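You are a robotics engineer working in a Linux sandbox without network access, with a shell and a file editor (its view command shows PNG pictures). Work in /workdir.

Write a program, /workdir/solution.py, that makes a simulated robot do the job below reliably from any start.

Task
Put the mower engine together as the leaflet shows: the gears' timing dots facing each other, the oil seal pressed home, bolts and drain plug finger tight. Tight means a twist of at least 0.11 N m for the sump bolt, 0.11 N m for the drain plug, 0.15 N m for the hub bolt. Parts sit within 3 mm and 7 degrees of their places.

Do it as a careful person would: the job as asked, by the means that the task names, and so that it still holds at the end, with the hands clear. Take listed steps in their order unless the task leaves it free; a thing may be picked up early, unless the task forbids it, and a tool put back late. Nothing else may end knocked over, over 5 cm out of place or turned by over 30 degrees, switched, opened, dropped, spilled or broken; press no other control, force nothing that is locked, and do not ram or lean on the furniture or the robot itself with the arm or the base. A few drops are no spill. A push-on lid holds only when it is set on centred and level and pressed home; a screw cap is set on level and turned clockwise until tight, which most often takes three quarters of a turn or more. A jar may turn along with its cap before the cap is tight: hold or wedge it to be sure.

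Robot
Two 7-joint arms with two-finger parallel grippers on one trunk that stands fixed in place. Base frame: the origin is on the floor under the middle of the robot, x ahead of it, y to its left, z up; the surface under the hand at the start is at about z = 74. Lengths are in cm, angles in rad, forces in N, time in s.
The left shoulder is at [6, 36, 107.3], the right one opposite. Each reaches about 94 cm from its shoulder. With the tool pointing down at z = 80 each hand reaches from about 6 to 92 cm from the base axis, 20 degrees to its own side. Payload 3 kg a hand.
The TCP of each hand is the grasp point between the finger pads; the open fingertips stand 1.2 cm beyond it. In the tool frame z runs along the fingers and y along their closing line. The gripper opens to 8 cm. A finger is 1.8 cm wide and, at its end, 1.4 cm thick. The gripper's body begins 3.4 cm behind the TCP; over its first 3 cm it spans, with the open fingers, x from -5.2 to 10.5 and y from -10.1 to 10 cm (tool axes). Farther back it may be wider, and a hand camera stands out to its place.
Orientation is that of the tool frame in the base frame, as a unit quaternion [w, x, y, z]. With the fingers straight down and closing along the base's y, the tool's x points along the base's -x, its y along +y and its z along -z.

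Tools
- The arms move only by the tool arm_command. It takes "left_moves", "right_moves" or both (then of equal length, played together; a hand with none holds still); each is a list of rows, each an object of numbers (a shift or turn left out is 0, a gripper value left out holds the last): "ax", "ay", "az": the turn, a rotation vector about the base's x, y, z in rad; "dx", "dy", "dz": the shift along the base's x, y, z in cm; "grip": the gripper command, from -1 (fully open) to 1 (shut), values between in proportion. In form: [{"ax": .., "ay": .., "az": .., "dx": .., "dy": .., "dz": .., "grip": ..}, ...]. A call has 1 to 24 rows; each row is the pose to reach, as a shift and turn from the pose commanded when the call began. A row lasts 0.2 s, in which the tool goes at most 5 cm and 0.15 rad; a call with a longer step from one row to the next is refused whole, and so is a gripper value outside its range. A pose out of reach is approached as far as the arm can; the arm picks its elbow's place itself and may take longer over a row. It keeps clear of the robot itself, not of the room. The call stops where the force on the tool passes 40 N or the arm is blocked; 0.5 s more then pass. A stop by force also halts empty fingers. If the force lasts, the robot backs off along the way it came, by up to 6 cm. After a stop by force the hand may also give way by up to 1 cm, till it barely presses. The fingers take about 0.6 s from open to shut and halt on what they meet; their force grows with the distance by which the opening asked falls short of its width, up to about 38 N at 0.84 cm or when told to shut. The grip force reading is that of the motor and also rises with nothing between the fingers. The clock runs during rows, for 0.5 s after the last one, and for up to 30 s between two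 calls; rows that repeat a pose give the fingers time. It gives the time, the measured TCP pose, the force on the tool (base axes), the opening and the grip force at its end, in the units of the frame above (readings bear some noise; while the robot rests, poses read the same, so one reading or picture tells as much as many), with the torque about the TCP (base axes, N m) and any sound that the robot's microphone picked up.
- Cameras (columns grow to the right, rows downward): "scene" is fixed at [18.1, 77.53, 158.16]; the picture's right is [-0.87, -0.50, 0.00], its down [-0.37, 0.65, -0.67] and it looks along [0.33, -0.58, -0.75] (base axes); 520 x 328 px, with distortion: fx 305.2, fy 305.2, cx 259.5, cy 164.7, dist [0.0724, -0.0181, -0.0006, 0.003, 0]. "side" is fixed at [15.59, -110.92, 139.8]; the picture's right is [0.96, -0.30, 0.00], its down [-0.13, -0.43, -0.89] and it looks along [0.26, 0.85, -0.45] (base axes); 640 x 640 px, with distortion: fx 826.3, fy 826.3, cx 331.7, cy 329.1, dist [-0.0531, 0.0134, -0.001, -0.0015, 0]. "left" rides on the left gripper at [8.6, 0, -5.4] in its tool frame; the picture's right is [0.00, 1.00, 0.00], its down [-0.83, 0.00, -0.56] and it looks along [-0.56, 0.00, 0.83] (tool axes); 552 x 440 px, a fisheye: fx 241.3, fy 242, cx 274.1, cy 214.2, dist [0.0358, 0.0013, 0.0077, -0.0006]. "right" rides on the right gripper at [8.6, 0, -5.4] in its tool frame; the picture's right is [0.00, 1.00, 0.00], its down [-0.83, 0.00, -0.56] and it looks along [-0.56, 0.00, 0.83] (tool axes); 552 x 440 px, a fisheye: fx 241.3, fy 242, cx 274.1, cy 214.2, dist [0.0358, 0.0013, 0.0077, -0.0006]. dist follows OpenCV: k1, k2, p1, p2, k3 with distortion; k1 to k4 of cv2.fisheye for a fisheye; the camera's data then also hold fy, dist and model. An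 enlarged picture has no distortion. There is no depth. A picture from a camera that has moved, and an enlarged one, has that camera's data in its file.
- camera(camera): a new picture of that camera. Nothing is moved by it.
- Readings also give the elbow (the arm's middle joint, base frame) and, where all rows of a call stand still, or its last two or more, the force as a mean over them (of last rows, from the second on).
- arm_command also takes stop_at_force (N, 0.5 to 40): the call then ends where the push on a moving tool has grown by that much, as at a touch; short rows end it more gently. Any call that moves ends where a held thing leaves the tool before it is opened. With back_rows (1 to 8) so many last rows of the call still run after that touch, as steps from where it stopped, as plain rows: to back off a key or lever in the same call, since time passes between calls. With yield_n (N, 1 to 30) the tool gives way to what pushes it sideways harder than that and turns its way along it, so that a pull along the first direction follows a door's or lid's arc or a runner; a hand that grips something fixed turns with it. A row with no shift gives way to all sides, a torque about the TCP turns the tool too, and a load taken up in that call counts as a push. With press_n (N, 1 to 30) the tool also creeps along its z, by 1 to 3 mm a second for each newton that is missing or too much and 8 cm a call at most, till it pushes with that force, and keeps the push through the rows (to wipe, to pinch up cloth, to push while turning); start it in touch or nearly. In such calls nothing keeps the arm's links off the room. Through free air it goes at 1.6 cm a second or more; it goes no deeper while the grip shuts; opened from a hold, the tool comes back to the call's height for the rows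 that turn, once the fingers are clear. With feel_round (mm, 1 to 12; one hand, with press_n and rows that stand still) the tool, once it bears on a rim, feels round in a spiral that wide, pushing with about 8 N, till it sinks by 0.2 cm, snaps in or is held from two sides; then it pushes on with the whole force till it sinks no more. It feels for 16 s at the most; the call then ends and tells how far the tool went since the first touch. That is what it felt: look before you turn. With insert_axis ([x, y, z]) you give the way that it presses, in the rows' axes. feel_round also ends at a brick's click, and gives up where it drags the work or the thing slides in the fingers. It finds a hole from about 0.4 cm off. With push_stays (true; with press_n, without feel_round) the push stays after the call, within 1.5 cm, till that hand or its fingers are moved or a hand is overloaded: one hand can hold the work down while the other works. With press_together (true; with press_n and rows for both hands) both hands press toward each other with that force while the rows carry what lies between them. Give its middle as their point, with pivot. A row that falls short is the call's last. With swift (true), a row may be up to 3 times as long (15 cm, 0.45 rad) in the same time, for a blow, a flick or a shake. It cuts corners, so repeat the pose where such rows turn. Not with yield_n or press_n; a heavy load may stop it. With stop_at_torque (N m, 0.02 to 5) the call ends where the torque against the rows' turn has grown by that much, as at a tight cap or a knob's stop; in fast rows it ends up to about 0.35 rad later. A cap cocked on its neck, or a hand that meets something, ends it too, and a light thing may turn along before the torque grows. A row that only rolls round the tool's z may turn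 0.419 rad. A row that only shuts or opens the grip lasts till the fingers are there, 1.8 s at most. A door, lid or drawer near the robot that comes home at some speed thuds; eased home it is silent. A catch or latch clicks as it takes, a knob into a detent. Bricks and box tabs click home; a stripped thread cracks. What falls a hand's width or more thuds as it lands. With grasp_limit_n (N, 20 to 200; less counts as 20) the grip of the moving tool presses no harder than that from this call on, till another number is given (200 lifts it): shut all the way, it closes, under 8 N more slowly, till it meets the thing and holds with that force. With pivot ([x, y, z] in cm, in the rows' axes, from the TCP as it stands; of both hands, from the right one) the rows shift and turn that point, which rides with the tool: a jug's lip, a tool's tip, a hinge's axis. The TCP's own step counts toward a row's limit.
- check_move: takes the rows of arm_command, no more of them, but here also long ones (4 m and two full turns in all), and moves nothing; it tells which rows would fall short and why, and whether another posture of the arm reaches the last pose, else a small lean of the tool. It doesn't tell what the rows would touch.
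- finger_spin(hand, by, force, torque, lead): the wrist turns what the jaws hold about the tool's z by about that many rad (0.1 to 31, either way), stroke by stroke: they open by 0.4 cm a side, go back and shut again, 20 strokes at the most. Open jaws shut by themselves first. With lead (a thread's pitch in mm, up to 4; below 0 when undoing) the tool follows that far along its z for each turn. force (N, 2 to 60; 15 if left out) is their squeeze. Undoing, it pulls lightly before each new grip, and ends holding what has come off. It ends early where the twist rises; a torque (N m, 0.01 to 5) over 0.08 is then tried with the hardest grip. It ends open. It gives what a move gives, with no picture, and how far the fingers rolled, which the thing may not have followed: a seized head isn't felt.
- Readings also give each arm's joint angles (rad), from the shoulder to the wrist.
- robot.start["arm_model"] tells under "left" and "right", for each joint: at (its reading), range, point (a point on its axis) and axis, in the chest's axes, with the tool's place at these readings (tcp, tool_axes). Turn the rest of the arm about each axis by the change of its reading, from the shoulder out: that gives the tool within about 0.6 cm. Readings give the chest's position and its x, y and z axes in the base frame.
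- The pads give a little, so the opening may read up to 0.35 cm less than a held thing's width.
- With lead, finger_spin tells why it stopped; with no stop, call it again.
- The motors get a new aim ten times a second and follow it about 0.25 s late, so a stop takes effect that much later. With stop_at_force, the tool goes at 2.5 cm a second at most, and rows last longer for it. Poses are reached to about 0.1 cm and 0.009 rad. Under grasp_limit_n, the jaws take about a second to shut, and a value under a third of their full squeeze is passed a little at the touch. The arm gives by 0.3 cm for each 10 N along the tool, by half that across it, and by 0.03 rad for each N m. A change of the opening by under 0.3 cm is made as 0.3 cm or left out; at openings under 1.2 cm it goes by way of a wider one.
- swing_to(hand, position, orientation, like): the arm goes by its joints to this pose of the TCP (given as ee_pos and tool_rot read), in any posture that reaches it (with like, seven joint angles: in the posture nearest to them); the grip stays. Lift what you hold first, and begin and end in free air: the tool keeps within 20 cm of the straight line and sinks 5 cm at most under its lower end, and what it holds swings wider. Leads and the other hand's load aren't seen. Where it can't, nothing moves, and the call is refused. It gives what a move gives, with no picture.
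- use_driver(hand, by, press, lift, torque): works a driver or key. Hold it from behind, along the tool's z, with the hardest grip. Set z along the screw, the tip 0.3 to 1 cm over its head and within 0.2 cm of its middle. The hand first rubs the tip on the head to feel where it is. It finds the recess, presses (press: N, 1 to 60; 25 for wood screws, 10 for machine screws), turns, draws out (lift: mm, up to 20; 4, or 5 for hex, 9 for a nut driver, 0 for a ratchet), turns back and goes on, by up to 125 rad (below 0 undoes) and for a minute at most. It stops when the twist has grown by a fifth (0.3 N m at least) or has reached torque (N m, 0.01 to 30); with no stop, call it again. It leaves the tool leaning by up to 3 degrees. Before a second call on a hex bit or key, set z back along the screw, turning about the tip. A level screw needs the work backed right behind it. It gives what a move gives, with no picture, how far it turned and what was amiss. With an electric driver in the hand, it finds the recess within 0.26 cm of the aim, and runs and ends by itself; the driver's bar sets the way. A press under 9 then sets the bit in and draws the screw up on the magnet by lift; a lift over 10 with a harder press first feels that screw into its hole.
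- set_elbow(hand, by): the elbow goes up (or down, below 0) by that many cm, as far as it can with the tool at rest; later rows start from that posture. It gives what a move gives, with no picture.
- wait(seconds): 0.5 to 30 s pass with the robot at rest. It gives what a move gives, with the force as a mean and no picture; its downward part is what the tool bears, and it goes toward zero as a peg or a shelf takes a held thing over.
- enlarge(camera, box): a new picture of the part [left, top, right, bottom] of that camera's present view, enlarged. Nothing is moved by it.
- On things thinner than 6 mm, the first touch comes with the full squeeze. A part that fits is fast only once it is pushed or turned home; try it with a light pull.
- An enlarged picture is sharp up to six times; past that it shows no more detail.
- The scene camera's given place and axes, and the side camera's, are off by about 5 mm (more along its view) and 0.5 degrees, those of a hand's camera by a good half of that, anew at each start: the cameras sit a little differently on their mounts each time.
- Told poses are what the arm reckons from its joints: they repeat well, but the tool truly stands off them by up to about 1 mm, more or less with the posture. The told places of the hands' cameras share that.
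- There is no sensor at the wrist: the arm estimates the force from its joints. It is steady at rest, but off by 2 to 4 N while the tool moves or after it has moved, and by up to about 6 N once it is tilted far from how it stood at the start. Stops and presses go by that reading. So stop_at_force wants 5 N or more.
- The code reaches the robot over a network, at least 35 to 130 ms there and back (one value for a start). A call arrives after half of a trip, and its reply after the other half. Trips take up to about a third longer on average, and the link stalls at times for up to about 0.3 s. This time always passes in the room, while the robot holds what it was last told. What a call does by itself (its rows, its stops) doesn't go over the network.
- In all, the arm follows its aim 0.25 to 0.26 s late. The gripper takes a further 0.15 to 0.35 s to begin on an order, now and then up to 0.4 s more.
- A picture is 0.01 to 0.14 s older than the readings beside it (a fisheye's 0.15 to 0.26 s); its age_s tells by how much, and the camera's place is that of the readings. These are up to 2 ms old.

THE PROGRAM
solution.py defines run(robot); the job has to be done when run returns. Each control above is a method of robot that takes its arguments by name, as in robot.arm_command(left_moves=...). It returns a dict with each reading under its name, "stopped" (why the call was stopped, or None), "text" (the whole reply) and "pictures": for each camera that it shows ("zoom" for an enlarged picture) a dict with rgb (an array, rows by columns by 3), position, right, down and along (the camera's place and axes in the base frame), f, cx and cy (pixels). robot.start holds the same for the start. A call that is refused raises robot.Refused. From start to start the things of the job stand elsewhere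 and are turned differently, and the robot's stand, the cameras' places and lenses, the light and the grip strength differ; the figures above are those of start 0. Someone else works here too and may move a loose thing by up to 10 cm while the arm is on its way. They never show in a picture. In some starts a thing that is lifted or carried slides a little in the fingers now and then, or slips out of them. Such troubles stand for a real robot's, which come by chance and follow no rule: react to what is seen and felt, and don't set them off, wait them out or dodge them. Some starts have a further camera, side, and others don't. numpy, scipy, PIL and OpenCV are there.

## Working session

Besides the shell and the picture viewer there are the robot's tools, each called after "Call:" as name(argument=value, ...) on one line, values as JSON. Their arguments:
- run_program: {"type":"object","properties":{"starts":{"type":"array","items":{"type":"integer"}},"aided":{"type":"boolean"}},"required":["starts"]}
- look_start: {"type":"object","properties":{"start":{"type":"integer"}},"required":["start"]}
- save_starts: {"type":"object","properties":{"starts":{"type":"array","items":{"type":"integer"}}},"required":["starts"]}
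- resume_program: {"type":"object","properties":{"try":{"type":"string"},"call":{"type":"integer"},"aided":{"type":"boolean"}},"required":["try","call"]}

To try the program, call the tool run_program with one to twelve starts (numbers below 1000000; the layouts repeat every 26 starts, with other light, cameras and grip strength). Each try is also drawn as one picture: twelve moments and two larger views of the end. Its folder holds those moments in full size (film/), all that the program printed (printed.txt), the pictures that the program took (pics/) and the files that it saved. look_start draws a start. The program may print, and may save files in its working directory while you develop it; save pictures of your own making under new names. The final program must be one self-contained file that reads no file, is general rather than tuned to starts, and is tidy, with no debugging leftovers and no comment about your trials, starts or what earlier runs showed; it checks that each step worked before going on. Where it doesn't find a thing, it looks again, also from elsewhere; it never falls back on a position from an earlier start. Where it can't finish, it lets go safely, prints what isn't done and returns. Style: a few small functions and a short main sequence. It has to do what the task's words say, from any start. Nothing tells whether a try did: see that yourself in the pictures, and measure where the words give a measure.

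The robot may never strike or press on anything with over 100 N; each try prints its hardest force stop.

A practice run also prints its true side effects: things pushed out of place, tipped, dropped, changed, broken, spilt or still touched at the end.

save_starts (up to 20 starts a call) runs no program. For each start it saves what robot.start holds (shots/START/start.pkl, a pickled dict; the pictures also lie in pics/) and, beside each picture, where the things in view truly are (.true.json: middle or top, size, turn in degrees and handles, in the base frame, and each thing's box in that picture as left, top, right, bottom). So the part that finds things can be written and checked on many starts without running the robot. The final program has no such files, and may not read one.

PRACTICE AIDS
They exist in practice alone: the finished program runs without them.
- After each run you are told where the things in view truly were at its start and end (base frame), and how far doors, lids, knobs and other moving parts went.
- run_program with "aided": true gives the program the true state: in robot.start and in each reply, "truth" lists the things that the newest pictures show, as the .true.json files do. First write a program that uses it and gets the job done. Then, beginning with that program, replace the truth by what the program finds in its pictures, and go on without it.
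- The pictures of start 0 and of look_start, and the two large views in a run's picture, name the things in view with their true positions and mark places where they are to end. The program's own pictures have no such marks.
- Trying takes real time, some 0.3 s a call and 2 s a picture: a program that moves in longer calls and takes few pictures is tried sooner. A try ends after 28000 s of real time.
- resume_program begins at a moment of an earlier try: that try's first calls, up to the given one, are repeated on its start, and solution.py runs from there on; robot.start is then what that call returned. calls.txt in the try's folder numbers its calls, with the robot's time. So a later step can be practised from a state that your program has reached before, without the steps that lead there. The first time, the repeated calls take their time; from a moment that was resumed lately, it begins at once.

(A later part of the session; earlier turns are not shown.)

```bash
cd /workdir && cat src/d_arms.py src/e_planning.py
```

```text
# ----------------------------------------------------------------------------------------- arms

DOWN = pose(axes=np.diag([-1., 1., -1.]))
CAMERA_PLACE = (8.6, 0, -5.4)


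class Trouble(Exception):
    """A step went wrong; the text says how."""


class Arm:
    """The kinematics of one arm, for many postures at once."""

    def __init__(self, start, name):
        model, chest = start['arm_model'][name], pose(start['chest position'], np.array(start['chest axes']).T)
        self.zero, self.range = np.array(model['at']), np.array(model['range'])
        self.points, self.axes = carry(chest, model['point']), unit(np.array(model['axis']) @ chest[:3, :3].T)
        self.tool = chest @ pose(model['tcp'], np.array(model['tool_axes']).T)
        self.shoulder = self.points[0]

    def forward(self, joints):
        frames = np.tile(np.eye(4), (len(joints), 1, 1))
        points, axes = np.zeros((2, len(joints), 7, 3))
        for k in range(7):
            axes[:, k] = frames[:, :3, :3] @ self.axes[k]
            points[:, k] = frames[:, :3, :3] @ self.points[k] + frames[:, :3, 3]
            frames[:, :3, 3] -= points[:, k]
            frames[:, :3] = turn(axes[:, k] * (joints[:, k] - self.zero[k])[:, None]) @ frames[:, :3]
            frames[:, :3, 3] += points[:, k]
        return frames @ self.tool, points, axes

    def solve(self, goals, joints, rounds=30):
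        """Postures for the goals from the given ones, and their strain (inf where none is found)."""
        low, high = (self.range + [.1, -.1]).T
        for step in range(rounds + 1):
            tools, points, axes = self.forward(joints)
            error = np.c_[(goals[:, :3, 3] - tools[:, :3, 3]) / 30,
                          Rotation.from_matrix(goals[:, :3, :3] @ tools[:, :3, :3].mT).as_rotvec()]
            pinch = np.maximum(0, low + .4 - joints) - np.maximum(0, joints - high + .4)
            if step == rounds:
                strain = 4 * (pinch ** 2).sum(1) + .3 * joints[:, 2] ** 2 + .1 * joints[:, 4] ** 2
                return joints, np.where((norm(error, axis=1) < .004) & (joints[:, 3] > .35), strain, np.inf)
            rates = np.concatenate([np.cross(axes, tools[:, None, :3, 3] - points) / 30, axes], 2).mT
            ease = (pinch - joints * [0, 0, .15, 0, .05, 0, 0]) * (step < rounds - 8)
            rest = error - (rates @ ease[..., None])[..., 0]
            change = ease + (rates.mT @ np.linalg.solve(rates @ rates.mT + 1e-3 * np.eye(6), rest[..., None]))[..., 0]
            joints = np.clip(joints + change / np.maximum(1, 2.5 * abs(change).max(1, keepdims=True)), low, high)

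    def postures(self, goals):
        """The easiest posture for each goal, and its strain."""
        seeds = np.tile([0, .3, 0, 1.7, 0, 1.2, 0], (3, len(goals), 1))
        seeds[..., 0] = np.arctan2(*(goals[:, 1::-1, 3] - self.shoulder[1::-1]).T) * self.axes[0, 2]
        seeds[..., 6] = np.array([-2.7, -.8, 1.1])[:, None]
        joints, strain = self.solve(np.tile(goals, (3, 1, 1)), seeds.reshape(-1, 7))
        best = strain.reshape(3, -1).argmin(0) * len(goals) + np.arange(len(goals))
        return joints[best], strain[best]

    def balls(self, joints):
        """Centres of balls of about 5.5 cm radius that fill the forearm and the wrist."""
        _, points, axes = self.forward(joints)
        elbow, wrist, across = points[:, 3], points[:, 4], axes[:, 5]
        return np.stack([wrist + share * (elbow - wrist) + side * across
                         for share in (0, .2, .4) for side in (-7, 0, 7)], 1)


class Hand:
    """One arm with its gripper and camera."""

    def __init__(self, robot, name, readings):
        self.robot, self.name, self.readings = robot, name, readings
        self.arm, self.mount = Arm(robot.start, name), np.zeros(6)
        self.lens = {key: value for key, value in robot.start['pictures'][name].items() if key != 'rgb'}
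        self.size = np.array(robot.start['pictures'][name]['rgb'].shape[1::-1])
        self.offset, told = np.zeros(3), View(self.lens, self.mount).told
        self.offset = told[:3, 3] - carry(self.tool, CAMERA_PLACE)
        self.camera, self.aim = inv(self.tool) @ told, self.tool
        self.load = self.grasp = self.origin = None
        self.snaps = 0

    def call(self, control, **arguments):
        try:
            reply = getattr(self.robot, control)(**arguments)
        except self.robot.Refused as refusal:
            raise Trouble(f'{control} was refused: {refusal}') from refusal
        self.readings.update(reply)
        self.snaps += 'snap' in reply['text'].partition('heard')[2]
        if self.load and 'left the tool' in str(reply.get('stopped')):
            self.aim, self.origin = self.tool, None
            raise Trouble(f'the {self.load.kind} slipped out')
        return reply

    def reading(self, name):
        return np.array(self.readings[f'{self.name}_{name}'])

    @property
    def tool(self):
        """The tool's pose, as the camera's told place has it."""
        axes = Rotation.from_quat(np.roll(self.reading('tool_rot'), -1)).as_matrix()
        return pose(self.reading('ee_pos') + self.offset, axes)

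    @property
    def opening(self):
        return float(self.reading('opening'))

    def note_aim(self, aim, reply):
        """Keep track of the commanded pose; after a stop it is the measured one."""
        near = norm((aim - self.tool)[:3, 3]) < .3 and norm(rotation_between(aim, self.tool)) < .03
        self.aim = aim if near and not reply['stopped'] else self.tool
        return not reply['stopped']

    def send(self, steps, grip=None, **options):
        """Play rows of shift and turn; returns whether nothing stopped them."""
        rows = [dict(zip(('dx', 'dy', 'dz', 'ax', 'ay', 'az'), map(float, step))) for step in steps]
        if grip is not None:
            for row, opening in zip(rows, np.broadcast_to(grip, len(rows))):
                row['grip'] = float(np.clip(1 - opening / 4, -1, 1))
        reply = self.call('arm_command', **{self.name + '_moves': rows}, **options)
        aim = shifted(turned(self.aim, steps[-1][3:], self.aim[:3, 3]), steps[-1][:3])
        return self.note_aim(self.tool if 'press_n' in options else aim, reply)

    def grip(self, opening, **options):
        self.send(np.zeros((2, 6)), opening, **options)

    def move(self, goal, guard=None, stride=3., **options):
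        """Go straight to a pose; a guard stops at that force. Returns whether nothing stopped it."""
        way = np.r_[goal[:3, 3] - self.aim[:3, 3], rotation_between(self.aim, goal)]
        count = math.ceil(max(norm(way[:3]) / stride, norm(way[3:]) / .12, 1))
        if guard:
            options['stop_at_force'] = guard
        for done in range(0, count, 22):
            shares = np.minimum(np.arange(1, min(22, count - done) + 3), min(22, count - done)) / count
            if not self.send(shares[:, None] * way, **options):
                return False
        return True

    def creep(self, goal, guard=10., stride=1.):
        """A guarded move that goes on as long as it gains ground. Returns the distance still to go."""
        left = math.inf
        for _ in range(6):
            free = self.move(goal, guard, stride)
            before, left = left, norm(goal[:3, 3] - self.tool[:3, 3])
            if free or left < .05 or left > before - .08:
                break
        return left

    def press(self, force, rows=12):
        """Push straight down, giving way to the sides; the push stays on afterwards."""
        self.send(np.zeros((rows, 6)), press_n=force, yield_n=2, insert_axis=[0, 0, -1])

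    def stroke(self, start, opening, angle, **options):
        """Let go, roll back to the start pose, grip and roll clockwise; returns the angle that it got round."""
        back = rotation_between(self.aim, start) @ self.aim[:3, 2]
        roll, rest = np.r_[0, 0, 0, self.aim[:3, 2]], np.r_[(start - self.aim)[:3, 3], rotation_between(self.aim, start)]
        rows = [0 * roll, *np.outer(np.linspace(0, back, math.ceil(abs(back) / .41) + 1)[1:], roll), rest, rest]
        if not self.send(rows, [opening] * (len(rows) - 1) + [0], grasp_limit_n=200):
            raise Trouble('the hand met something as it turned')
        rows = np.outer(np.linspace(0, angle, math.ceil(angle / .41) + 1)[1:], np.r_[0, 0, 0, self.aim[:3, 2]])
        self.send(rows, **options)
        return rotation_between(start, self.aim) @ start[:3, 2]

    def twist(self, opening, back):
        """Roll back open, grip, roll a little clockwise, hold and let go; returns the torque that the thing withstood."""
        angles = np.r_[0, -back, -back, -back, .07 - back, [.14 - back] * 3]
        self.send(np.outer(angles, np.r_[0, 0, 0, self.aim[:3, 2]]), [opening] * 3 + [0] * 5)
        held = self.reading('ft_torque')
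        self.grip(opening)
        return (self.reading('ft_torque') - held) @ self.aim[:3, 2]

    def swing(self, goal, joints):
        turn_to = np.roll(Rotation.from_matrix(goal[:3, :3]).as_quat(), 1)
        reply = self.call('swing_to', hand=self.name, position=(goal[:3, 3] - self.offset).tolist(),
                          orientation=turn_to.tolist(), like=joints.tolist())
        return self.note_aim(goal, reply)

    def view_from(self, tool):
        """What the camera would see from a pose of the tool; it has no picture."""
        camera = tool @ self.camera
        axes = dict(zip(('right', 'down', 'along', 'position'), camera[:3].T))
        return View({**self.lens, **axes}, self.mount, [(Model(HAND_BODY + fingers(self.opening)), tool)])

    def framed(self, pixels):
        """Which pixels lie in the part of the picture that the hand leaves free."""
        return (pixels > 10).all(-1) & (pixels < (self.size[0] - 10, self.lens['cy'] + 70)).all(-1)

    def look(self, points=None):
        """An enlarged picture that takes in the points, or else the whole picture."""
        aim = self.view_from(self.tool)
        if points is None:
            picture = self.call('camera', camera=self.name)['pictures'][self.name]
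        else:
            pixels = np.clip(aim.pixels(points), 20, (self.size[0] - 20, self.lens['cy'] + 135))
            half = np.clip(np.ptp(pixels, axis=0).max() / 2, 46, 170)
            middle = np.clip((pixels.min(0) + pixels.max(0)) / 2, half, self.size - half)
            frame = np.r_[middle - half, middle + half].astype(int).tolist()
            picture = self.call('enlarge', camera=self.name, box=frame)['pictures']['zoom']
        drift = picture['position'] - carry(self.tool, CAMERA_PLACE)
        self.offset, self.aim = self.offset + drift, shifted(self.aim, drift / 2)
        return View(picture, self.mount, self.view_from(self.tool).screens)


# ------------------------------------------------------------------------------------- planning

BENCH_LEVEL, CRUISE = 74, 34
Fit = collections.namedtuple('Fit', 'seats mouth tips width drop spins play', defaults=(24, .8))
FITS = {  # where a part sits and first meets the engine; how it is gripped, and how far it may slide down by itself
    'crank gear': Fit([(0, 0, 7)], 18.15, 1.28, 3.1, 1.3, 1),
    'camshaft': Fit([(*CAM, 2.4)], 4.1, 6.2, 1.44, .3, 1),
    'strainer': Fit([(*STRAINER, 5.8)], 7.22, 1.9, 2, .3),
    'governor gear': Fit([(*GOVERNOR, 7)], 10, 1.3, 1.6, .6, 16),
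    'washer': Fit([(0, 0, 9.2)], 18.15, .05, 3.8, 1),
    'spool': Fit([(*GOVERNOR, 9.05)], 10, .45, 1.3, .4),
    'dowel': Fit([(*at, 6.8) for at in DOWEL_HOLES], 8, 1.45, 1, .2),
    'gasket': Fit([(0, 0, 8)], 9.2, -.7, .87, .95, 1),
    'cover': Fit([(0, 0, 8.12)], 16.6, 3.5, 4.36, .3, 1),
    'sump bolt': Fit([(*at, 7.72) for at in BOLT_HOLES], 11.1, 4.58, 1.25, 2.5, 24, 1.2),
    'drain plug': Fit([(*DRAIN, 11.2)], 11.6, 1.62, 1.7, .2, 6),
    'seal': Fit([(0, 0, 13)], 18.15, .36, .55, 5),
    'pulley': Fit([(0, 0, 13.9)], 18.15, .6, 4.8, 1),
    'hub': Fit([(0, 0, 15.7)], 18.15, 1.9, 5.2, .3),
    'hub bolt': Fit([(0, 0, 17.6)], 18.9, 2.76, 1.6, .6),
}
THREADED, SOFT, FIXTURES = ('sump bolt', 'drain plug', 'hub bolt'), ('gasket', 'seal'), ('case', 'racks')
TILTS = (0, 15, -15, 30, -30, 40, -40, 50, -50, 58)
COVER_WEIGHT = (-1.6, 2.4, 0)
Grasps = collections.namedtuple('Grasps', 'tools cost width opening ends', defaults=[None])
Plan = collections.namedtuple('Plan', 'cost hand grasp width opening fetch_joints seat seat_joints', defaults=[None])


class Thing:
    """A part, a fixture or an unknown obstacle, and where it is."""

    def __init__(self, kind, frame, model=None):
        self.kind, self.frame, self.model = kind, frame, model or MODELS[kind]
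        self.seated = False

    @property
    def place(self):
        return self.frame[:3, 3]

    @property
    def middle(self):
        return carry(self.frame, self.model.height / 2 * Z)

    @property
    def foot(self):
        """The point under the middle that is as low as the thing reaches."""
        return np.r_[self.middle[:2], self.place[2] - self.model.tipped(tilt_of(self.frame))[2, 3]]

    @property
    def upright(self):
        return tilt_of(self.frame) < .1

    @property
    def lying(self):
        """Whether it is a bolt on its side."""
        return self.kind in THREADED and .6 < tilt_of(self.frame) < 2.4

    @property
    def round(self):
        return FITS[self.kind].spins == 24 and self.kind not in THREADED

    def rolls(self, frame):
        """The frame with each turn that a hexagon head may have."""
        return frame @ spins(60)[range(-5, 5) if self.kind in THREADED else [0]]

    def blocks(self):
        """Upright prisms from the floor up that cover the thing."""
        lean = math.sin(tilt_of(self.frame))
        for prism in self.model.prisms:
            ends = carry(self.frame, [(x, y, z) for x, y, _ in prism.circles for z in (prism.low, prism.high)])
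            radii = np.repeat(prism.circles[:, 2], 2) + .1 * isinstance(prism, Gear)
            circles = np.c_[ends[:, :2], radii][::1 if lean > .1 else 2]
            yield Prism(circles, 0, (ends[:, 2] + lean * radii).max(), None if lean > .1 else prism.wall)

    def corners(self, margin):
        """Points round the thing, to aim a picture at."""
        middles = carry(self.frame, [(x, y, z) for prism in self.model.prisms for x, y, _ in prism.circles
                                     for z in (prism.low, prism.high)])
        radii = np.array([r for prism in self.model.prisms for r in prism.circles[:, 2] for _ in range(2)])
        ways = np.r_[np.eye(3), -np.eye(3)] @ self.frame[:3, :3].T
        reach = radii[:, None] * [1, 1, 0, 1, 1, 0] + margin
        return (middles[:, None] + reach[..., None] * ways).reshape(-1, 3)


@functools.cache
def hand_skin(opening):
    """Points on the hand, each with the room that it needs."""
    pads = Model(fingers(opening)).skin(.35)
    return np.r_[np.c_[pads, np.where(pads[:, 2] > -1, .03, .12)], np.c_[BODY_SKIN, np.full(len(BODY_SKIN), .3)]]


def sides(blocks, points, reach):
    """For each block near the points: the block, which points, and their level distance from it."""
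< truncated lines 296-421 >
...ls[:, :3, 3] += .9 * offset * axes[..., 0] - (.6 + .4 * square * lift) * axes[..., 2]
    lowest = floor + .08 + abs(axes[:, 2]) @ (.9, 2.4, 1.2)
    tools[:, 2, 3] = lowest + .5 * lift[:, 0] ** 4 if thin else np.maximum(lowest, tools[:, 2, 3])
    skin = carry(thing.frame, thing.model.skin(max(.25, thing.model.radius / 10)))
    (_, low, high), (_, firm_low, firm_high) = pinched(tools, skin, .12), pinched(tools, skin, -.12)
    tools[:, :3, 3] += axes[..., 1] * ((low + high) / 2)[:, None]
    held = length * pinched(tools, carry(thing.frame, np.linspace(0, length, 50)[:, None] * Z), -.05)[0].mean(1)
    costs = (3 * abs(np.sin(2 * skew)) + abs(lean) + 3 * abs(roll) + abs(along) + endwise)[:, 0] + 1.5 / (held + .05)
    firm = (held > min(.25, length / 4)) & (firm_high - firm_low > high - low - .1 - .5 * abs(skew[:, 0]))
    firm &= (skin @ axes[..., 2].T).min(0) - (tools[:, :3, 3] * axes[..., 2]).sum(1) > -3.1
    openings = np.ceil((high - low + .45 + .3 * square) / .25) * .25
    for opening in np.unique(openings[firm & (openings < 8)]):
        some = firm & (openings == opening)
        yield Grasps(inv(thing.frame) @ tools[some], costs[some], None, opening)


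def put_down(thing, grasps, tilt):
    """The grasps, with the thing's frames over the origin of a floor: as it is, or at a tilt with the hand on top."""
    frames = np.array([shifted(thing.frame, -thing.foot) if tilt is None else
                       thing.model.tipped(tilt) @ flat(0, 0, 0, -heading(tool[:3, 2])) for tool in grasps.tools])
    skin = hand_skin(grasps.opening)
    lifts = np.maximum(0, (skin[:, 3] + .03 - spread(frames @ grasps.tools, skin)[..., 2]).max(1))
    return grasps._replace(cost=grasps.cost + np.where(lifts < .4, 3 * lifts, np.inf), ends=raised(frames, lifts))


def righting_tilts(thing):
    """Tilts to let a tumbled thing go at, so that it comes to rest nearer to upright; the best first."""
    model, now = thing.model, tilt_of(thing.frame)
    ends = {tilt: max(model.settled(tilt - .2), model.settled(tilt + .2)) for tilt in (*model.rests, *LEANS[::25])}
    tilts = [tilt for tilt, end in ends.items() if end < now - .1 and abs(tilt - end) < .9 and now - tilt < 1.8]
    return sorted(tilts, key=lambda tilt: (ends[tilt], abs(tilt - ends[tilt])))[:7]


def rough_pushes(thing, floor, chance, opening, side, count=1500):
    """Random poses with one fingertip beside a thing; their ends are shifted by a level push into it."""
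    yaw, lean, roll, course, gap, lift = chance.uniform(-1, 1, (6, count, 1))
    tools, ways = np.tile(np.eye(4), (count, 1, 1)), turn(math.pi * course * Z)[..., 0]
    tools[:, :3, :3] = turn(math.pi * yaw * Z) @ turn(.6 * roll ** 3 * X) @ turn(lean * Y) @ DOWN[:3, :3]
    finger = spread(tools, Model(fingers(opening)[3 * side:][:1]).skin(.35))
    lowest = finger[..., 2].min(1, keepdims=True)
    tips = np.c_[np.average(finger[..., :2], 1, (finger[..., 2:] < lowest[:, None] + .5) * np.ones(2)), lowest]
    skin = carry(thing.frame, thing.model.skin(.5))
    spots = chance.choice(skin, count)
    spots[:, 2] = floor + .12 + lift[:, 0] ** 4 * np.maximum(0, spots[:, 2] - floor - .4)
    tools[:, :3, 3] = spots - tips - (1.7 + .8 * gap) * ways
    askew = abs(np.cross(ways, spots - skin.mean(0))[:, 2]) / max(thing.model.radius, thing.model.height / 2)
    ends = pose() + np.zeros((count, 1, 1))
    ends[:, :3, 3] = (4.2 + .8 * gap) * ways
    return Grasps(inv(thing.frame) @ tools, 5 * askew + abs(lean[:, 0]) + abs(roll[:, 0]), None, opening, ends @ thing.frame)


class Scene:
    """What is known of the bench, and the hands that work on it."""

    def __init__(self, hands):
        self.hands, self.things, self.level = hands, [], BENCH_LEVEL
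        self.bench = self.case = self.bare = self.task = self.trail = None
        self.just_seen, self.setbacks, self.chance = False, 0, np.random.default_rng(0)

    def place_engine(self, bench):
        self.bench, self.level, self.case, self.trail = bench, bench[2, 3], Thing('case', bench, CASE), bench[:3, 3]
        self.things = [self.case, Thing('racks', bench, RACKS)]

    def loose(self, *kinds):
        return [thing for thing in self.things if thing.kind in (kinds or FITS) and not thing.seated]

    def seats(self, kind):
        """The seats for a kind of part that are still empty."""
        seats = [self.bench @ flat(*at) for at in FITS[kind].seats]
        return [seat for seat in seats if not any(
            thing.kind == kind and thing.seated and norm((thing.frame - seat)[:2, 3]) < 1 for thing in self.things)]

    def whim(self, size=None):
        """Random costs that grow with the setbacks, so that a failed way isn't just tried again."""
        return self.setbacks * self.chance.random(size)

    def blocks(self, but=None):
        top = box(-200, 200, -200, 200, 0, self.level)
        return [top, *(block for thing in self.things if thing is not but for block in thing.blocks())]

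    def screens(self, but=None):
        return [(thing.model, thing.frame) for thing in self.things if thing is not but]

    def floor(self, feet):
        """The height of the fixed thing that a loose one stands on, given its foot."""
        fixed = [block for thing in self.things if thing.seated or thing.kind in FIXTURES for block in thing.blocks()]
        return np.max([np.where((block.gap(feet) < .3) & (block.high < feet[..., 2] + .75), block.high, self.level)
                       for block in fixed], 0)

    def perch(self, hand, tools):
        """The poses at cruising height above these; far ones are drawn in a little."""
        tools, out = raised(tools, self.level + CRUISE - tools[..., 2, 3]), tools[..., :2, 3] - hand.arm.shoulder[:2]
        tools[..., :2, 3] -= unit(out) * np.clip(norm(out, axis=-1, keepdims=True) - 74, 0, 5)
        return tools

    def reach(self, hand, tools, costs, blocks):
        """Adds the arm's strain to the costs of tool poses; gives the postures at cruising height too."""
        costs, joints, open_ones = costs.copy(), np.zeros((len(tools), 7)), np.flatnonzero(np.isfinite(costs))
        if len(open_ones):
            tools = tools[open_ones]
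            low, strain = hand.arm.postures(tools)
            halfway, between = hand.arm.solve(raised(tools, self.level + 14 - tools[:, 2, 3]), low, 12)
            joints[open_ones], above = hand.arm.solve(self.perch(hand, tools), halfway, 20)
            balls, other_shoulder = hand.arm.balls(low), disc(23, 0, 200, at=hand.arm.shoulder[:2] * (1, -1))
            crowd = crowding([other_shoulder, *blocks], balls, np.full(balls.shape[1], 6.))
            costs[open_ones] += strain + (between + above) / 2 + crowd
        return costs, joints

    def releases(self, tools, fit, width, blocks):
        """The lowest tool poses above these that leave room for the fingers, shut and open; and their costs."""
        skin = np.r_[hand_skin(round(width - .1, 2)), hand_skin(fit.width + fit.play)]
        lifts = lift_needed(blocks, spread(tools, skin), skin[:, 3] + .1)
        tools = raised(tools, lifts)
        cost = hand_crowding(blocks, tools, fit.width + fit.play, np.where(lifts > fit.drop, np.inf, .3 * lifts))
        return tools, cost + 3 * np.maximum(0, -tools[:, 2, 0] - .3)

    def fetches(self, thing, families):
        """For each hand and each family of grasps: what they cost, and the postures above them."""
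        blocks = self.blocks(thing)
        screens = [block for block in blocks if 0 < block.distance(thing.middle) < 9 and block.high > thing.middle[2] + 2]
        for grasps in families:
            tools = thing.frame @ grasps.tools
            crowd = hand_crowding(blocks, tools, grasps.opening, grasps.cost)
            eyes = spread(raised(tools, 3.5), np.array([CAMERA_PLACE]))[:, 0]
            crowd += 2 * np.any([block.hides(eyes, thing.middle) for block in screens], 0)
            some = np.argsort(crowd)[:min(200, np.isfinite(crowd).sum())]
            crowd[np.setdiff1d(range(len(crowd)), some[~snagged(thing, tools[some], grasps.opening)][:80])] = np.inf
            for hand in self.hands:
                yield hand, grasps, *self.reach(hand, tools, crowd + self.whim() + self.whim(len(tools)), blocks)

    def plan(self, thing, seat):
        """The best way for one hand to bring a thing to a seat, or None."""
        fit, blocks, best = FITS[thing.kind], self.blocks(thing), Plan(np.inf, *[None] * 7)
        families = lying_grasps(thing, self.floor(thing.foot)) if thing.lying else top_grasps(thing.kind)
        for hand, grasps, fetch, joints in self.fetches(thing, families):
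            if fetch.min() < best.cost:
                count = len(fetch) if fit.spins == 1 else 2 if thing.lying else 1
                some = np.repeat([k for k in fetch.argsort()[:count] if fetch[k] < best.cost], fit.spins)
                tools = seat @ np.tile(spins(fit.spins), (len(some) // fit.spins, 1, 1)) @ grasps.tools[some]
                tools, cost = self.releases(tools, fit, grasps.width, blocks)
                cost, end_joints = self.reach(hand, tools, cost + fetch[some], blocks)
                k = cost.argmin()
                if cost[k] < best.cost:
                    grasp = grasps.tools[some[k]]
                    best = Plan(cost[k], hand, grasp, *grasps[2:4], joints[some[k]], tools[k] @ inv(grasp), end_joints[k])
        return best if best.hand else None

    def plan_upright(self, tips, opening, sweep=0):
        """The best hand, pose and posture with the fingertips at a point and room to turn clockwise by sweep."""
        tools, blocks = pose(tips + 1.2 * Z) @ spins(36) @ DOWN, self.blocks()
        crowd, options = hand_crowding(blocks, tools, opening), []
        windows = (np.arange(36)[:, None] - np.arange(-1, math.ceil(sweep / rad(10)) + 1)) % 36
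        for hand in self.hands:
            costs, joints = self.reach(hand, tools, crowd, blocks)
            jumps = abs(np.diff(joints[windows], axis=1)).max((1, 2)) > .6
            costs = np.where(jumps, np.inf, costs[windows].max(1) + costs[windows].mean(1))
            k = costs.argmin()
            options.append((costs[k] + .3 * (abs(hand.tool[1, 3]) > 55), hand, tools[k], joints[k]))
        cost, *way = min(options, key=lambda option: option[0])
        if cost == np.inf:
            raise Trouble('no hand gets there')
        return way

    def plan_turning(self, tips, opening):
        """As plan_upright, with the widest stroke that there is room for."""
        for sweep in np.radians([120, 100, 80, 60, 40]):
            with contextlib.suppress(Trouble):
                return *self.plan_upright(tips, opening, sweep - rad(10)), sweep
        raise Trouble('no hand has room to turn')

    def room(self, thing, spots):
        """How far the spots are from all other things; low ones count as farther off."""
        return np.min([block.beside(spots) + 4 * (block.high < self.level + 4) for block in self.blocks(thing)[1:]], 0)

    def clearings(self, thing):
        """Spots of bare bench top, the roomiest and handiest first."""
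        spots, chosen = self.bare, []
        worth = 2 * np.minimum(self.room(thing, spots), thing.model.radius + 11) - .08 * norm(spots - thing.place, axis=1)
        worth -= .15 * abs(spots[:, 0] - 52) + .1 * abs(spots[:, 1])
        for spot in spots[np.argsort(-worth)]:
            if len(chosen) < 5 and all(norm(spot - other) > 9 for other in chosen):
                chosen.append(spot)
        return chosen

    def draw(self, thing, deal, rounds):
        """Plans for the best few of the grasps that deal gives at random; hard places get more rounds."""
        plans = []
        for patience in range(rounds):
            plans += [Plan(costs[k], hand, grasps.tools[k], *grasps[2:4], joints[k], grasps.ends[k])
                      for hand, grasps, costs, joints in self.fetches(thing, deal())
                      for k in [costs.argmin()] if costs[k] < np.inf]
            if any(plan.cost < 3.5 + patience / 4 + self.setbacks for plan in plans):
                break
        return sorted(plans, key=lambda plan: plan.cost)[:3]

    def holds(self, thing, tilt=None):
        """Ways to take hold of a thing and to put it down again: as it is, or at a tilt."""
        def deal():
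            families = top_grasps(thing.kind) if big else rough_grasps(thing, floor, self.chance, tilt is not None)
            return (put_down(thing, grasps, tilt) for grasps in families)

        big, floor = thing.model.radius > 5, self.floor(thing.foot)
        return self.draw(thing, deal, 1 if big else 20 if tilt is None else 6)

    def plan_shift(self, thing, tilt=None):
        """A way to set a thing down on bare bench top, at a tilt or so that it can go to its seat from there."""
        start, blocks = thing.frame, self.blocks(thing)
        for plan, spot in itertools.product(self.holds(thing, tilt), self.clearings(thing)):
            frames = pose(spot) @ spins(12) @ plan.seat
            tools = frames @ plan.grasp
            costs, ends = self.reach(plan.hand, tools, hand_crowding(blocks, tools, plan.opening + .5), blocks)
            for k in np.argsort(costs + abs(ends - plan.fetch_joints).max(1) / 4)[:min(3, np.isfinite(costs).sum())]:
                thing.frame = frames[k]
                onward, thing.frame = tilt is not None or self.plan(thing, self.seats(thing.kind)[0]), start
                if onward:
                    return plan._replace(seat=frames[k], seat_joints=ends[k])
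        return None

    def plan_nudge(self, thing):
        """A way to push a thing a little towards more room or easier reach with one fingertip, or None."""
        def worth(spots):
            far = np.min([norm((spots - hand.arm.shoulder)[:, :2], axis=1) for hand in self.hands], 0)
            off = norm(spots[:, None, :2] - self.bare[::3, :2], axis=-1).min(1)
            return np.minimum(self.room(thing, spots), 10) - np.maximum(0, far - 72) - np.maximum(0, off - 5)

        def deal():
            for opening, side in ((0, 0), (7.5, 0), (7.5, 1)):
                pushes = rough_pushes(thing, self.floor(thing.foot), self.chance, opening, side)
                ways = (pushes.ends - thing.frame)[:, :3, 3]
                costs = pushes.cost + 3 - worth(thing.middle + 3 * unit(ways)) + worth(thing.middle[None])
                costs[costs > np.median(costs)] = np.inf
                for share in (1, .66, .33):
                    costs[lift_needed(blocks, core + 3.3 * share * unit(ways)[:, None], np.zeros(len(core))) > .25] = np.inf
                    costs = hand_crowding(blocks, (thing.frame + share * (pushes.ends - thing.frame)) @ pushes.tools, opening, costs)
                yield pushes._replace(cost=costs)

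        blocks, core = self.blocks(thing), self.chance.choice(carry(thing.frame, thing.model.skin(.5)), 40)
        core += .25 * unit(thing.middle - core)
        return next(iter(self.draw(thing, deal, 10)), None)
```

```bash
cd /workdir && cat src/f_handling.py src/g_survey.py
```

```text
# ------------------------------------------------------------------------------------- handling

Dot = collections.namedtuple('Dot', 'place weights contrast')
DOTS = {'crank gear': Dot((0, 1.75, 1.2), (0, 1, -1), .15), 'camshaft': Dot((0, -3.05, 5.8), (-1, 0, 0), .12)}


def rise(scene, hand):
    gap = scene.level + CRUISE - hand.tool[2, 3]
    if gap > 1:
        lifts = np.minimum([.4, 1, 2, 3.5, 6, *range(9, int(gap) + 8, 4)], gap)
        hand.send(np.outer(lifts[:np.argmax(lifts) + 1], [0, 0, 1, 0, 0, 0]))


def cruise(scene, hand, goal, joints):
    """Swing to a pose high above the bench; in stages, if the arm can't do it at once."""
    try:
        arrived = hand.swing(goal, joints)
    except Trouble:
        postures = np.linspace(hand.reading('joint angles'), joints, 5)[1:]
        tools = hand.arm.forward(postures)[0]
        tools[:, 2, 3], tools[-1] = np.maximum(tools[:, 2, 3], scene.level + CRUISE), goal
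        arrived = all(map(hand.swing, tools, hand.arm.solve(tools, postures)[0]))
    if not arrived:
        raise Trouble('the arm was stopped on its way')


def park(scene, hand):
    goal = pose((30, math.copysign(62, hand.arm.shoulder[1]), scene.level + CRUISE + 4)) @ DOWN
    if norm(goal[:3, 3] - hand.tool[:3, 3]) > 3:
        rise(scene, hand)
        cruise(scene, hand, goal, hand.arm.postures(goal[None])[0][0])


def fly(scene, hand, tool, joints):
    """Bring a hand to cruising height above a pose; the other hand makes room first."""
    rise(scene, hand)
    for other in scene.hands:
        if other is not hand:
            park(scene, other)
    cruise(scene, hand, scene.perch(hand, tool), joints)


def headroom(scene, hand, tool, room):
    """How far above a pose the hand has to be to have that much room all round."""
    skin = hand_skin(round(hand.opening, 1))
    return lift_needed(scene.blocks(), spread(tool[None], skin), skin[:, 3] + room)[0]


def lower(scene, hand, goal, opening=None, last=0.):
    """Down to a pose: briskly through free air, guarded near things and over the last stretch."""
    brisk = max(last, scene.level + 11 - goal[2, 3], headroom(scene, hand, goal, 2))
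    if hand.tool[2, 3] > goal[2, 3] + brisk + 1:
        hand.move(raised(goal, brisk), stride=4, grip=opening)
    elif opening:
        hand.grip(opening)
    if norm(goal[:3, 3] - hand.tool[:3, 3]) > .15 and hand.creep(goal) > .3:
        raise Trouble('the hand met something on its way down')


def leanings(model, frame, floor):
    """The frame of a lying thing with one end or the other propped up."""
    middle, skin = carry(frame, model.height / 2 * Z), model.skin(.5)
    frames = np.array([turned(frame, pitch * laid(frame)[:3, 1], middle) for pitch in np.linspace(-.6, .6, 13)])
    return raised(frames, floor - spread(frames, skin)[..., 2].min(1))


def fit_tumbled(thing, views, frame, floor, reach, screens):
    """Refine the frame of a thing that isn't upright; at rest on the floor, if that fits about as well."""
    model, spin, along = thing.model, .08 * (not thing.round), flat(0, 0, floor, heading(frame[:3, 2]))
    centre, tilt = model.height / 2 * Z, min(model.rests, key=lambda tilt: abs(tilt - tilt_of(frame)))
    rest = along @ model.tipped(tilt) @ inv(laid(frame)) @ frame
    rest = shifted(rest, (carry(frame, centre) - carry(rest, centre)) * [1, 1, 0])
    axes, level = laid(frame)[:3, [2, 1, 0]], np.c_[np.eye(3), rest[:3, 2], Y, Z]
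    frame, share = refine(model, views, frame, (.2, .2, .15, spin, .05, .05), reach, screens, axes, centre)
    rest, other = refine(model, views, rest, (.2, .2, .02, spin, 0, .05), reach + .1, screens, level, centre)
    return rest if other > share - .06 else frame, max(share, other)


def locate(scene, thing, views, span=1., sweep=None, propped=True):
    """Fit a resting thing to the pictures, within span of its known place; returns the share of edges that fit."""
    model, screens, floor = thing.model, scene.screens(thing), scene.floor(thing.foot)
    tilted = math.sin(tilt_of(thing.frame)) > .1
    sweep = sweep or min(.3, span / model.radius / 4 * (1 + 2 * tilted))
    angles = np.linspace(-sweep, sweep, max(7, int(sweep / .05))) if tilted or not thing.round else [0]
    frames = [turned(thing.frame, angle * Z, thing.middle) for angle in angles]
    steps, reach = np.linspace(-span, span, 21), max(.12, span / 6)
    starts = [likeliest(model, views, frames, grid(steps, steps, [0]), span / 10, screens, .03 / span)]
    if thing.lying and propped:
        frames = [turned(frame, angle * Z, thing.middle) for frame in leanings(model, starts[0], floor) for angle in (-.08, 0, .08)]
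        starts.append(likeliest(model, views, frames, grid(*[np.linspace(-1, 1, 17)] * 2, [0]), .12, screens, .02))
    fits = []
    for handicap, frame in zip((0, .04), starts):
        if thing.kind in THREADED:
            frame = likeliest(model, views, thing.rolls(frame), grid(*[steps[9:12]] * 2, [0]), span / 10, screens)
        frame, share = (refine(model, views, frame, (.2, .2, .05, 0, 0, .08 * (not thing.round)), reach, screens)
                        if thing.upright else fit_tumbled(thing, views, frame, floor, reach, screens))
        fits.append((share - handicap, laid(frame) if thing.lying else frame))
    share, frame = max(fits, key=lambda fit: fit[0])
    thing.frame = frame if share > .35 else thing.frame
    return share


def shows(scene, thing, view):
    """The share of a thing's edges that a picture has where they are expected; None if the thing is hidden."""
    points, normals = view.model_edges(thing.model, thing.frame, scene.screens(thing))
    if len(points) > 20:
        return view.match(view.pixels(points), normals, max(2., .1 * view.scale(thing.place)))[1].mean()
    return None


def read_dot(scene, thing, views):
    """Turn a gear's frame by whole teeth to where its timing dot shows; returns whether it shows."""
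    dot = DOTS[thing.kind]
    frames = thing.frame @ spins(next(prism.count for prism in thing.model.prisms if isinstance(prism, Gear)))
    points, contrast, weight = spread(frames, dot.place + grid(*[(-.07, .07)] * 2, [0])), 0, 1e-9
    for view in views:
        seen = view.sees(points.mean(1) + .1 * Z, scene.screens()) * view.scale(thing.place)
        tone = np.log(view.sample(view.pixels(points)).mean(1)) @ dot.weights
        contrast, weight = contrast + seen * (tone - np.maximum(np.roll(tone, 2), np.roll(tone, -2))), weight + seen
    contrast = contrast / weight + np.zeros(len(frames))
    second, best = np.argsort(contrast)[-2:]
    clear = contrast[best] > max(dot.contrast, 1.6 * contrast[second])
    thing.frame = frames[best * clear]
    return clear


def route(scene, hand, goal, joints, berth):
    """Tool poses and postures on the way to a goal, which keep a berth from the engine's middle while they can."""
    start, end = hand.reading('joint angles'), hand.arm.solve(goal[None], joints[None])[0][0]
    middle = carry(scene.bench, ENGINE_MIDDLE)[:2]
    line = hand.arm.forward(np.linspace(start, end, 200))[0][:, :2, 3] - middle
    line = np.r_[line[:1], unit(line) * np.maximum(norm(line, axis=1, keepdims=True), berth), line[-1:]] + middle
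    lengths = np.r_[0, np.cumsum(norm(np.diff(line, axis=0), axis=1))]
    shares = np.linspace(0, 1, 1 + math.ceil(max(lengths[-1] / 9, abs(end - start).max() / .5)))
    postures = start + np.outer(shares, end - start)
    tools = hand.arm.forward(postures)[0]
    tools[:, :2, 3] = np.array([np.interp(shares * lengths[-1], lengths, place) for place in line.T]).T
    tools[:, 2, 3] = np.interp(shares, (0, 1), (hand.aim[2, 3], goal[2, 3]))
    tools[0], tools[-1] = hand.aim, goal
    return tools, hand.arm.solve(tools, postures)[0]


def skim(scene, hand, tools, postures):
    """The same way, as low as the things under it allow; gives the postures' strain too."""
    between = np.linspace(postures[:-1], postures[1:], 7, axis=1).reshape(-1, 7)
    passed, balls = hand.arm.forward(between)[0], hand.arm.balls(between)
    points = np.r_[hand_skin(round(hand.opening, 1))[:, :3], carry(inv(hand.grasp), hand.load.model.skin(.8))]
    blocks, sunk = [box(-200, 200, -200, 200, 0, scene.level + 1.5), *scene.blocks()], passed[:, 2, 3] - scene.level
    lifts = np.maximum(lift_needed(blocks, spread(raised(passed, -sunk), points), np.full(len(points), 1.8)),
                       lift_needed(blocks, balls - sunk[:, None, None] * Z, np.full(balls.shape[1], 6.)))
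    heights = scene.level + lifts.reshape(-1, 7).max(1)
    tools = raised(tools, np.maximum(np.r_[heights, tools[-1, 2, 3]], np.r_[tools[0, 2, 3], heights]) - tools[:, 2, 3])
    return tools, *hand.arm.solve(tools, postures)


def ferry(scene, hand, goal, joints):
    """Carry the held thing to above a tool pose: low, and round the engine rather than across it."""
    central = norm((goal @ inv(hand.grasp))[:2, 3] - scene.bench[:2, 3]) < 1
    for berth in (15, 11, 0)[2 * central:]:
        tools, postures, strain = skim(scene, hand, *route(scene, hand, goal, joints, berth))
        if strain.max() < 2 + 2 * strain[[0, -1]].max() < np.inf and abs(np.diff(postures, axis=0)).max() < .8:
            break
    if not (hand.move(tools[0], stride=1) and all(map(hand.swing, tools[1:], postures[1:]))):
        raise Trouble(f'the {hand.load.kind} met something on its way')


def regard(scene, hand):
    """Look at the held thing, and note how it sits in the fingers."""
    thing, grasp = hand.load, hand.grasp
    thing.frame, model = hand.tool @ inv(grasp), thing.model
    view, screens, centre = hand.look(thing.corners(.8)), scene.screens(), grasp[:3, 3]
    views = [view.reddened() if thing.kind == 'gasket' else view]
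    side, up = hand.tool[:3, 1], thing.frame[:3, 2]
    axes, spin = np.c_[unit(np.cross(side, up)), side, up], .06 * (not thing.round)

    def fitted(frame, tilt, handicap):
        slack = (.15, .06, .1, .4 * tilt, tilt, spin)
        frame, share = refine(model, views, frame, slack, .15 + model.radius * tilt, screens, axes, centre)
        return share - handicap, frame

    shifts = grid(np.linspace(-.3, .3, 7), np.linspace(-.15, .15, 5), (-.1, 0, .1)) @ axes.T
    near = likeliest(model, views, thing.rolls(thing.frame), shifts, .1, screens, .2)
    fits = [fitted(near, 0, 0), fitted(near, .06, .06)]
    if max(fit[0] for fit in fits) < .7 or model.height > 3 * model.radius:
        turns = grid([0], np.linspace(-.6, .6, 17), np.linspace(-.18, .18, 9) if model.radius > 5 else [0]) @ axes.T
        frames = [turned(frame, vector, hand.tool[:3, 3]) for vector in turns for frame in thing.rolls(thing.frame)]
        shifts = grid(np.linspace(-.6, .6, 9), [0], np.linspace(-1.2, .3, 11)) @ axes.T
        fits.append(fitted(likeliest(model, views, frames, shifts, .15 + model.radius / 50, screens), .06, .07))
    share, frame = max(fits, key=lambda fit: fit[0])
    thing.frame = frame
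    if share < .35:
        raise Trouble(f'the {thing.kind} is not seen in the hand')
    hand.grasp = inv(thing.frame) @ hand.tool


def sight_case(scene, hand, near):
    """How far from its known place this hand sees the engine round a point, and the pictures."""
    views = [hand.look(), hand.look(near + 4 * grid((-1, 1), (-1, 1), (0,)))]
    target = next((thing for thing in scene.things if thing.kind == 'cover' and thing.seated), scene.case)
    screens = scene.screens(target) + ([(hand.load.model, hand.load.frame)] if hand.load else [])
    shifts = grid(*[np.linspace(-.4, .4, 11)] * 2, (-.12, 0, .12))
    frame = likeliest(target.model, views, [target.frame], shifts, .08, screens, .1)
    frame, share = refine(target.model, views, frame, (.1, .1, .06, 0, 0, 0), .12, screens)
    return (frame[:3, 3] - target.place) * (share > .3), views


# --------------------------------------------------------------------------------------- survey

def station(scene, hands, eye, points, tilts=(0, 15), height=CRUISE):
    """Bring a camera to about above eye, facing the points; returns the hand that got there most easily."""
    options = []
    for hand in hands:
        ways = grid(tilts, range(0, 360, 30), (0, 7, 14))
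        back = unit(hand.arm.shoulder[:2] + (45, 0) - eye[:2])
        tools = np.array([pose(axes=turn(rad(yaw) * Z) @ turn(rad(tilt) * Y)) @ DOWN for tilt, yaw, _ in ways])
        tools[:, :2, 3] = eye[:2] + ways[:, 2:] * back - (tools @ hand.camera)[:, :2, 3]
        tools[:, 2, 3] = scene.level + height
        framed = np.array([hand.framed(hand.view_from(tool).pixels(points)).mean() for tool in tools])
        costs, joints = scene.reach(hand, tools, 10 * (1 - framed) + ways[:, 2] / 4, scene.blocks())
        costs += .3 * abs(joints - hand.reading('joint angles')).max(1)
        k = costs.argmin()
        options.append((costs[k] + .8 * (abs(hand.tool[1, 3]) > 55), hand, tools[k], joints[k]))
    cost, hand, tool, joints = min(options, key=lambda option: option[0])
    if cost == np.inf:
        raise Trouble('no hand can look there')
    fly(scene, hand, tool, joints)
    if height < CRUISE or hand.opening < 7.5:
        hand.move(tool, grip=8)
    return hand


def vantage(scene, hands, eye, points, *ways):
    return station(scene, hands, eye, points, *ways).look(points)


def peek(scene, thing, shun=None):
    """Station a hand for a slanting view of a thing, from a side where little hides it and far from shun."""
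    eyes, points = ring(thing.middle + 26 * Z, 13), thing.corners(0)[::3] + .1 * Z
    hidden = [np.any([model.hides(carry(inv(frame), points), carry(inv(frame), eye))
                      for model, frame in scene.screens(thing)], 0).mean() for eye in eyes]
    costs = 10 * np.array(hidden) + norm(eyes[:, :2] - (45, 0), axis=1) / 20 + scene.whim(len(eyes)) / 2
    costs += 0 if shun is None else np.maximum(0, 20 - norm((eyes - shun)[:, :2], axis=1)) / 2
    return station(scene, scene.hands, eyes[costs.argmin()], thing.corners(2.5), (0, 15, -15), 27)


def ring(middle, radius):
    return middle + radius * spins(12)[:, :3, 0]


def spot_case(views):
    """The bench frame, roughly: the crankcase stands on the largest patch of yellow."""
    xs, ys = np.arange(20, 100, .5), np.arange(-55, 55, .5)
    spots, yellow = grid(xs, ys, [BENCH_LEVEL]), 0
    for view in views:
        red, green, blue = view.sample(view.pixels(spots).reshape(len(xs), -1, 2)).reshape(-1, 3).T
        yellow += (green - blue > np.maximum(.27 * green, 2.5 * abs(red - green))) & view.sees(spots)
    mass = cv2.GaussianBlur(cv2.blur(np.minimum(yellow, 1).astype('f4').reshape(len(xs), -1), (44, 39)), (0, 0), 6)
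    frames = [flat(*spots[mass.argmax()], yaw) @ flat(*-PLATE.middle) for yaw in np.linspace(-.3, .3, 11)]
    frame = likeliest(CASE, views, frames, grid(*[np.linspace(-9, 9, 55)] * 2, (-1, 0, 1)), .33, pull=.005)
    return refine(CASE, views, frame, (.5, .5, .5, 0, 0, .03), .5)


def find_case(scene):
    views = [hand.look() for hand in scene.hands]
    for y in (0, -25, 25, None):
        frame, share = spot_case(views)
        if share > .45:
            return frame
        if y is not None:
            views = [station(scene, scene.hands, np.array([45, y]), ring(np.array([55, y, BENCH_LEVEL]), 20)).look()]
    raise Trouble('the engine is not in sight')


def fit_mount(views, bench):
    """The bench frame from pictures of the crankcase from several sides; corrects the views' mount."""
    shifts, rows, seen = grid(*[np.linspace(-1.8, 1.8, 25)] * 2, np.linspace(-1.5, 1.5, 5)), [.3 * np.eye(6)[3:]], [0 * Z]
    for view in views:
        frame = likeliest(CASE, [view], [bench], shifts, .2, pull=.01)
        frame, share = refine(CASE, [view], frame, (.3, .3, .5, 0, 0, .02), .3)
        rows.append(3 * share ** 2 * np.c_[np.eye(3), -view.told[:3, :3]])
        seen.append(3 * share ** 2 * (frame - bench)[:3, 3])
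    shift, mount = np.linalg.lstsq(np.concatenate(rows), np.concatenate(seen))[0].reshape(2, 3)
    for view in views:
        view.set_mount(view.mount + np.r_[mount, 0, 0, 0])
    frame, share = refine(CASE, views, shifted(bench, shift), (.5, .5, .5, 0, 0, .02, .3, .3, .5, .008, .008, .008), .3)
    if share < .5:
        raise Trouble('the engine does not show clearly')
    return frame


def pad_offset(view, tool, opening):
    """How far from their true place the camera sees the dark faces of the finger pads."""
    pads = Model([box(side * (opening / 2 + .066), side * (opening / 2 + 1.005), -.5, 1, 0, .75, seen='top')
                  for side in (-1, 1)], .05)
    frame = tool @ pose(axes=np.c_[Y, Z, X])
    near = likeliest(pads, [view], [frame], grid(*[np.linspace(-.4, .4, 17)] * 3), .05, pull=.1)
    seen, share = refine(pads, [view], near, (.2, .2, .2), .12)
    return (seen - frame)[:3, 3] * (share > .6)


def calibrate(scene):
    """Correct the cameras' mounts by the crankcase and the fingers; gives the bench frame and the pictures."""
    frames, pictures, middle = [], [], carry(scene.bench, ENGINE_MIDDLE)
    for hand in scene.hands:
        views = [vantage(scene, [hand], middle + aside, ring(middle, 11), [tilt], 27)
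                 for aside, tilt in (((-17, 0, 0), -10), ((0, 13, 0), 0), ((-2, 0, 0), 35), ((0, -13, 0), 0))]
        frame, whole = fit_mount(views, scene.bench), hand.look()
        for _ in range(5):
            offset = pad_offset(View(whole.lens, views[0].mount), hand.tool, hand.opening)
            views[0].mount[:3] -= offset @ whole.told[:3, :3]
            frame = refine(CASE, views, frame, (.2, .2, .2, 0, 0, .005, 0, 0, 0, .005, .005, .005), .2)[0]
        hand.mount = views[0].mount
        frames.append(frame)
        pictures += views
    return flat(*np.mean(frames, 0)[:3, 3], heading(np.mean(frames, 0)[:3, 0])), pictures


def overview(scene):
    """Pictures of the whole work area; after setbacks from other places, and close round the engine too."""
    spots = [(x, y, 0) for y, xs in ((-33, (-4, 16)), (-8, (16, -4)), (16, (-4, 16)), (41, (16, -4))) for x in xs]
    eyes = np.array(spots) * (1.6, 1.2, 0) - (7.6, 0, 0) + np.clip(3 * (scene.whim((8, 3)) - scene.whim((8, 3))), -7, 7)
    ways = [(eye, ring(spot, 20), (0, 15), CRUISE) for eye, spot in zip(carry(scene.bench, eyes), carry(scene.bench, spots))]
    if scene.setbacks:
        middle = carry(scene.bench, ENGINE_MIDDLE)
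        ways[4:4] = [(eye, ring(middle - 4 * Z, 12), (0, 15), 27) for eye in ring(middle, 10)[scene.setbacks % 3::3]]
    views = []
    for way in ways:
        with contextlib.suppress(Trouble):
            views.append(vantage(scene, scene.hands, *way))
    return views
```

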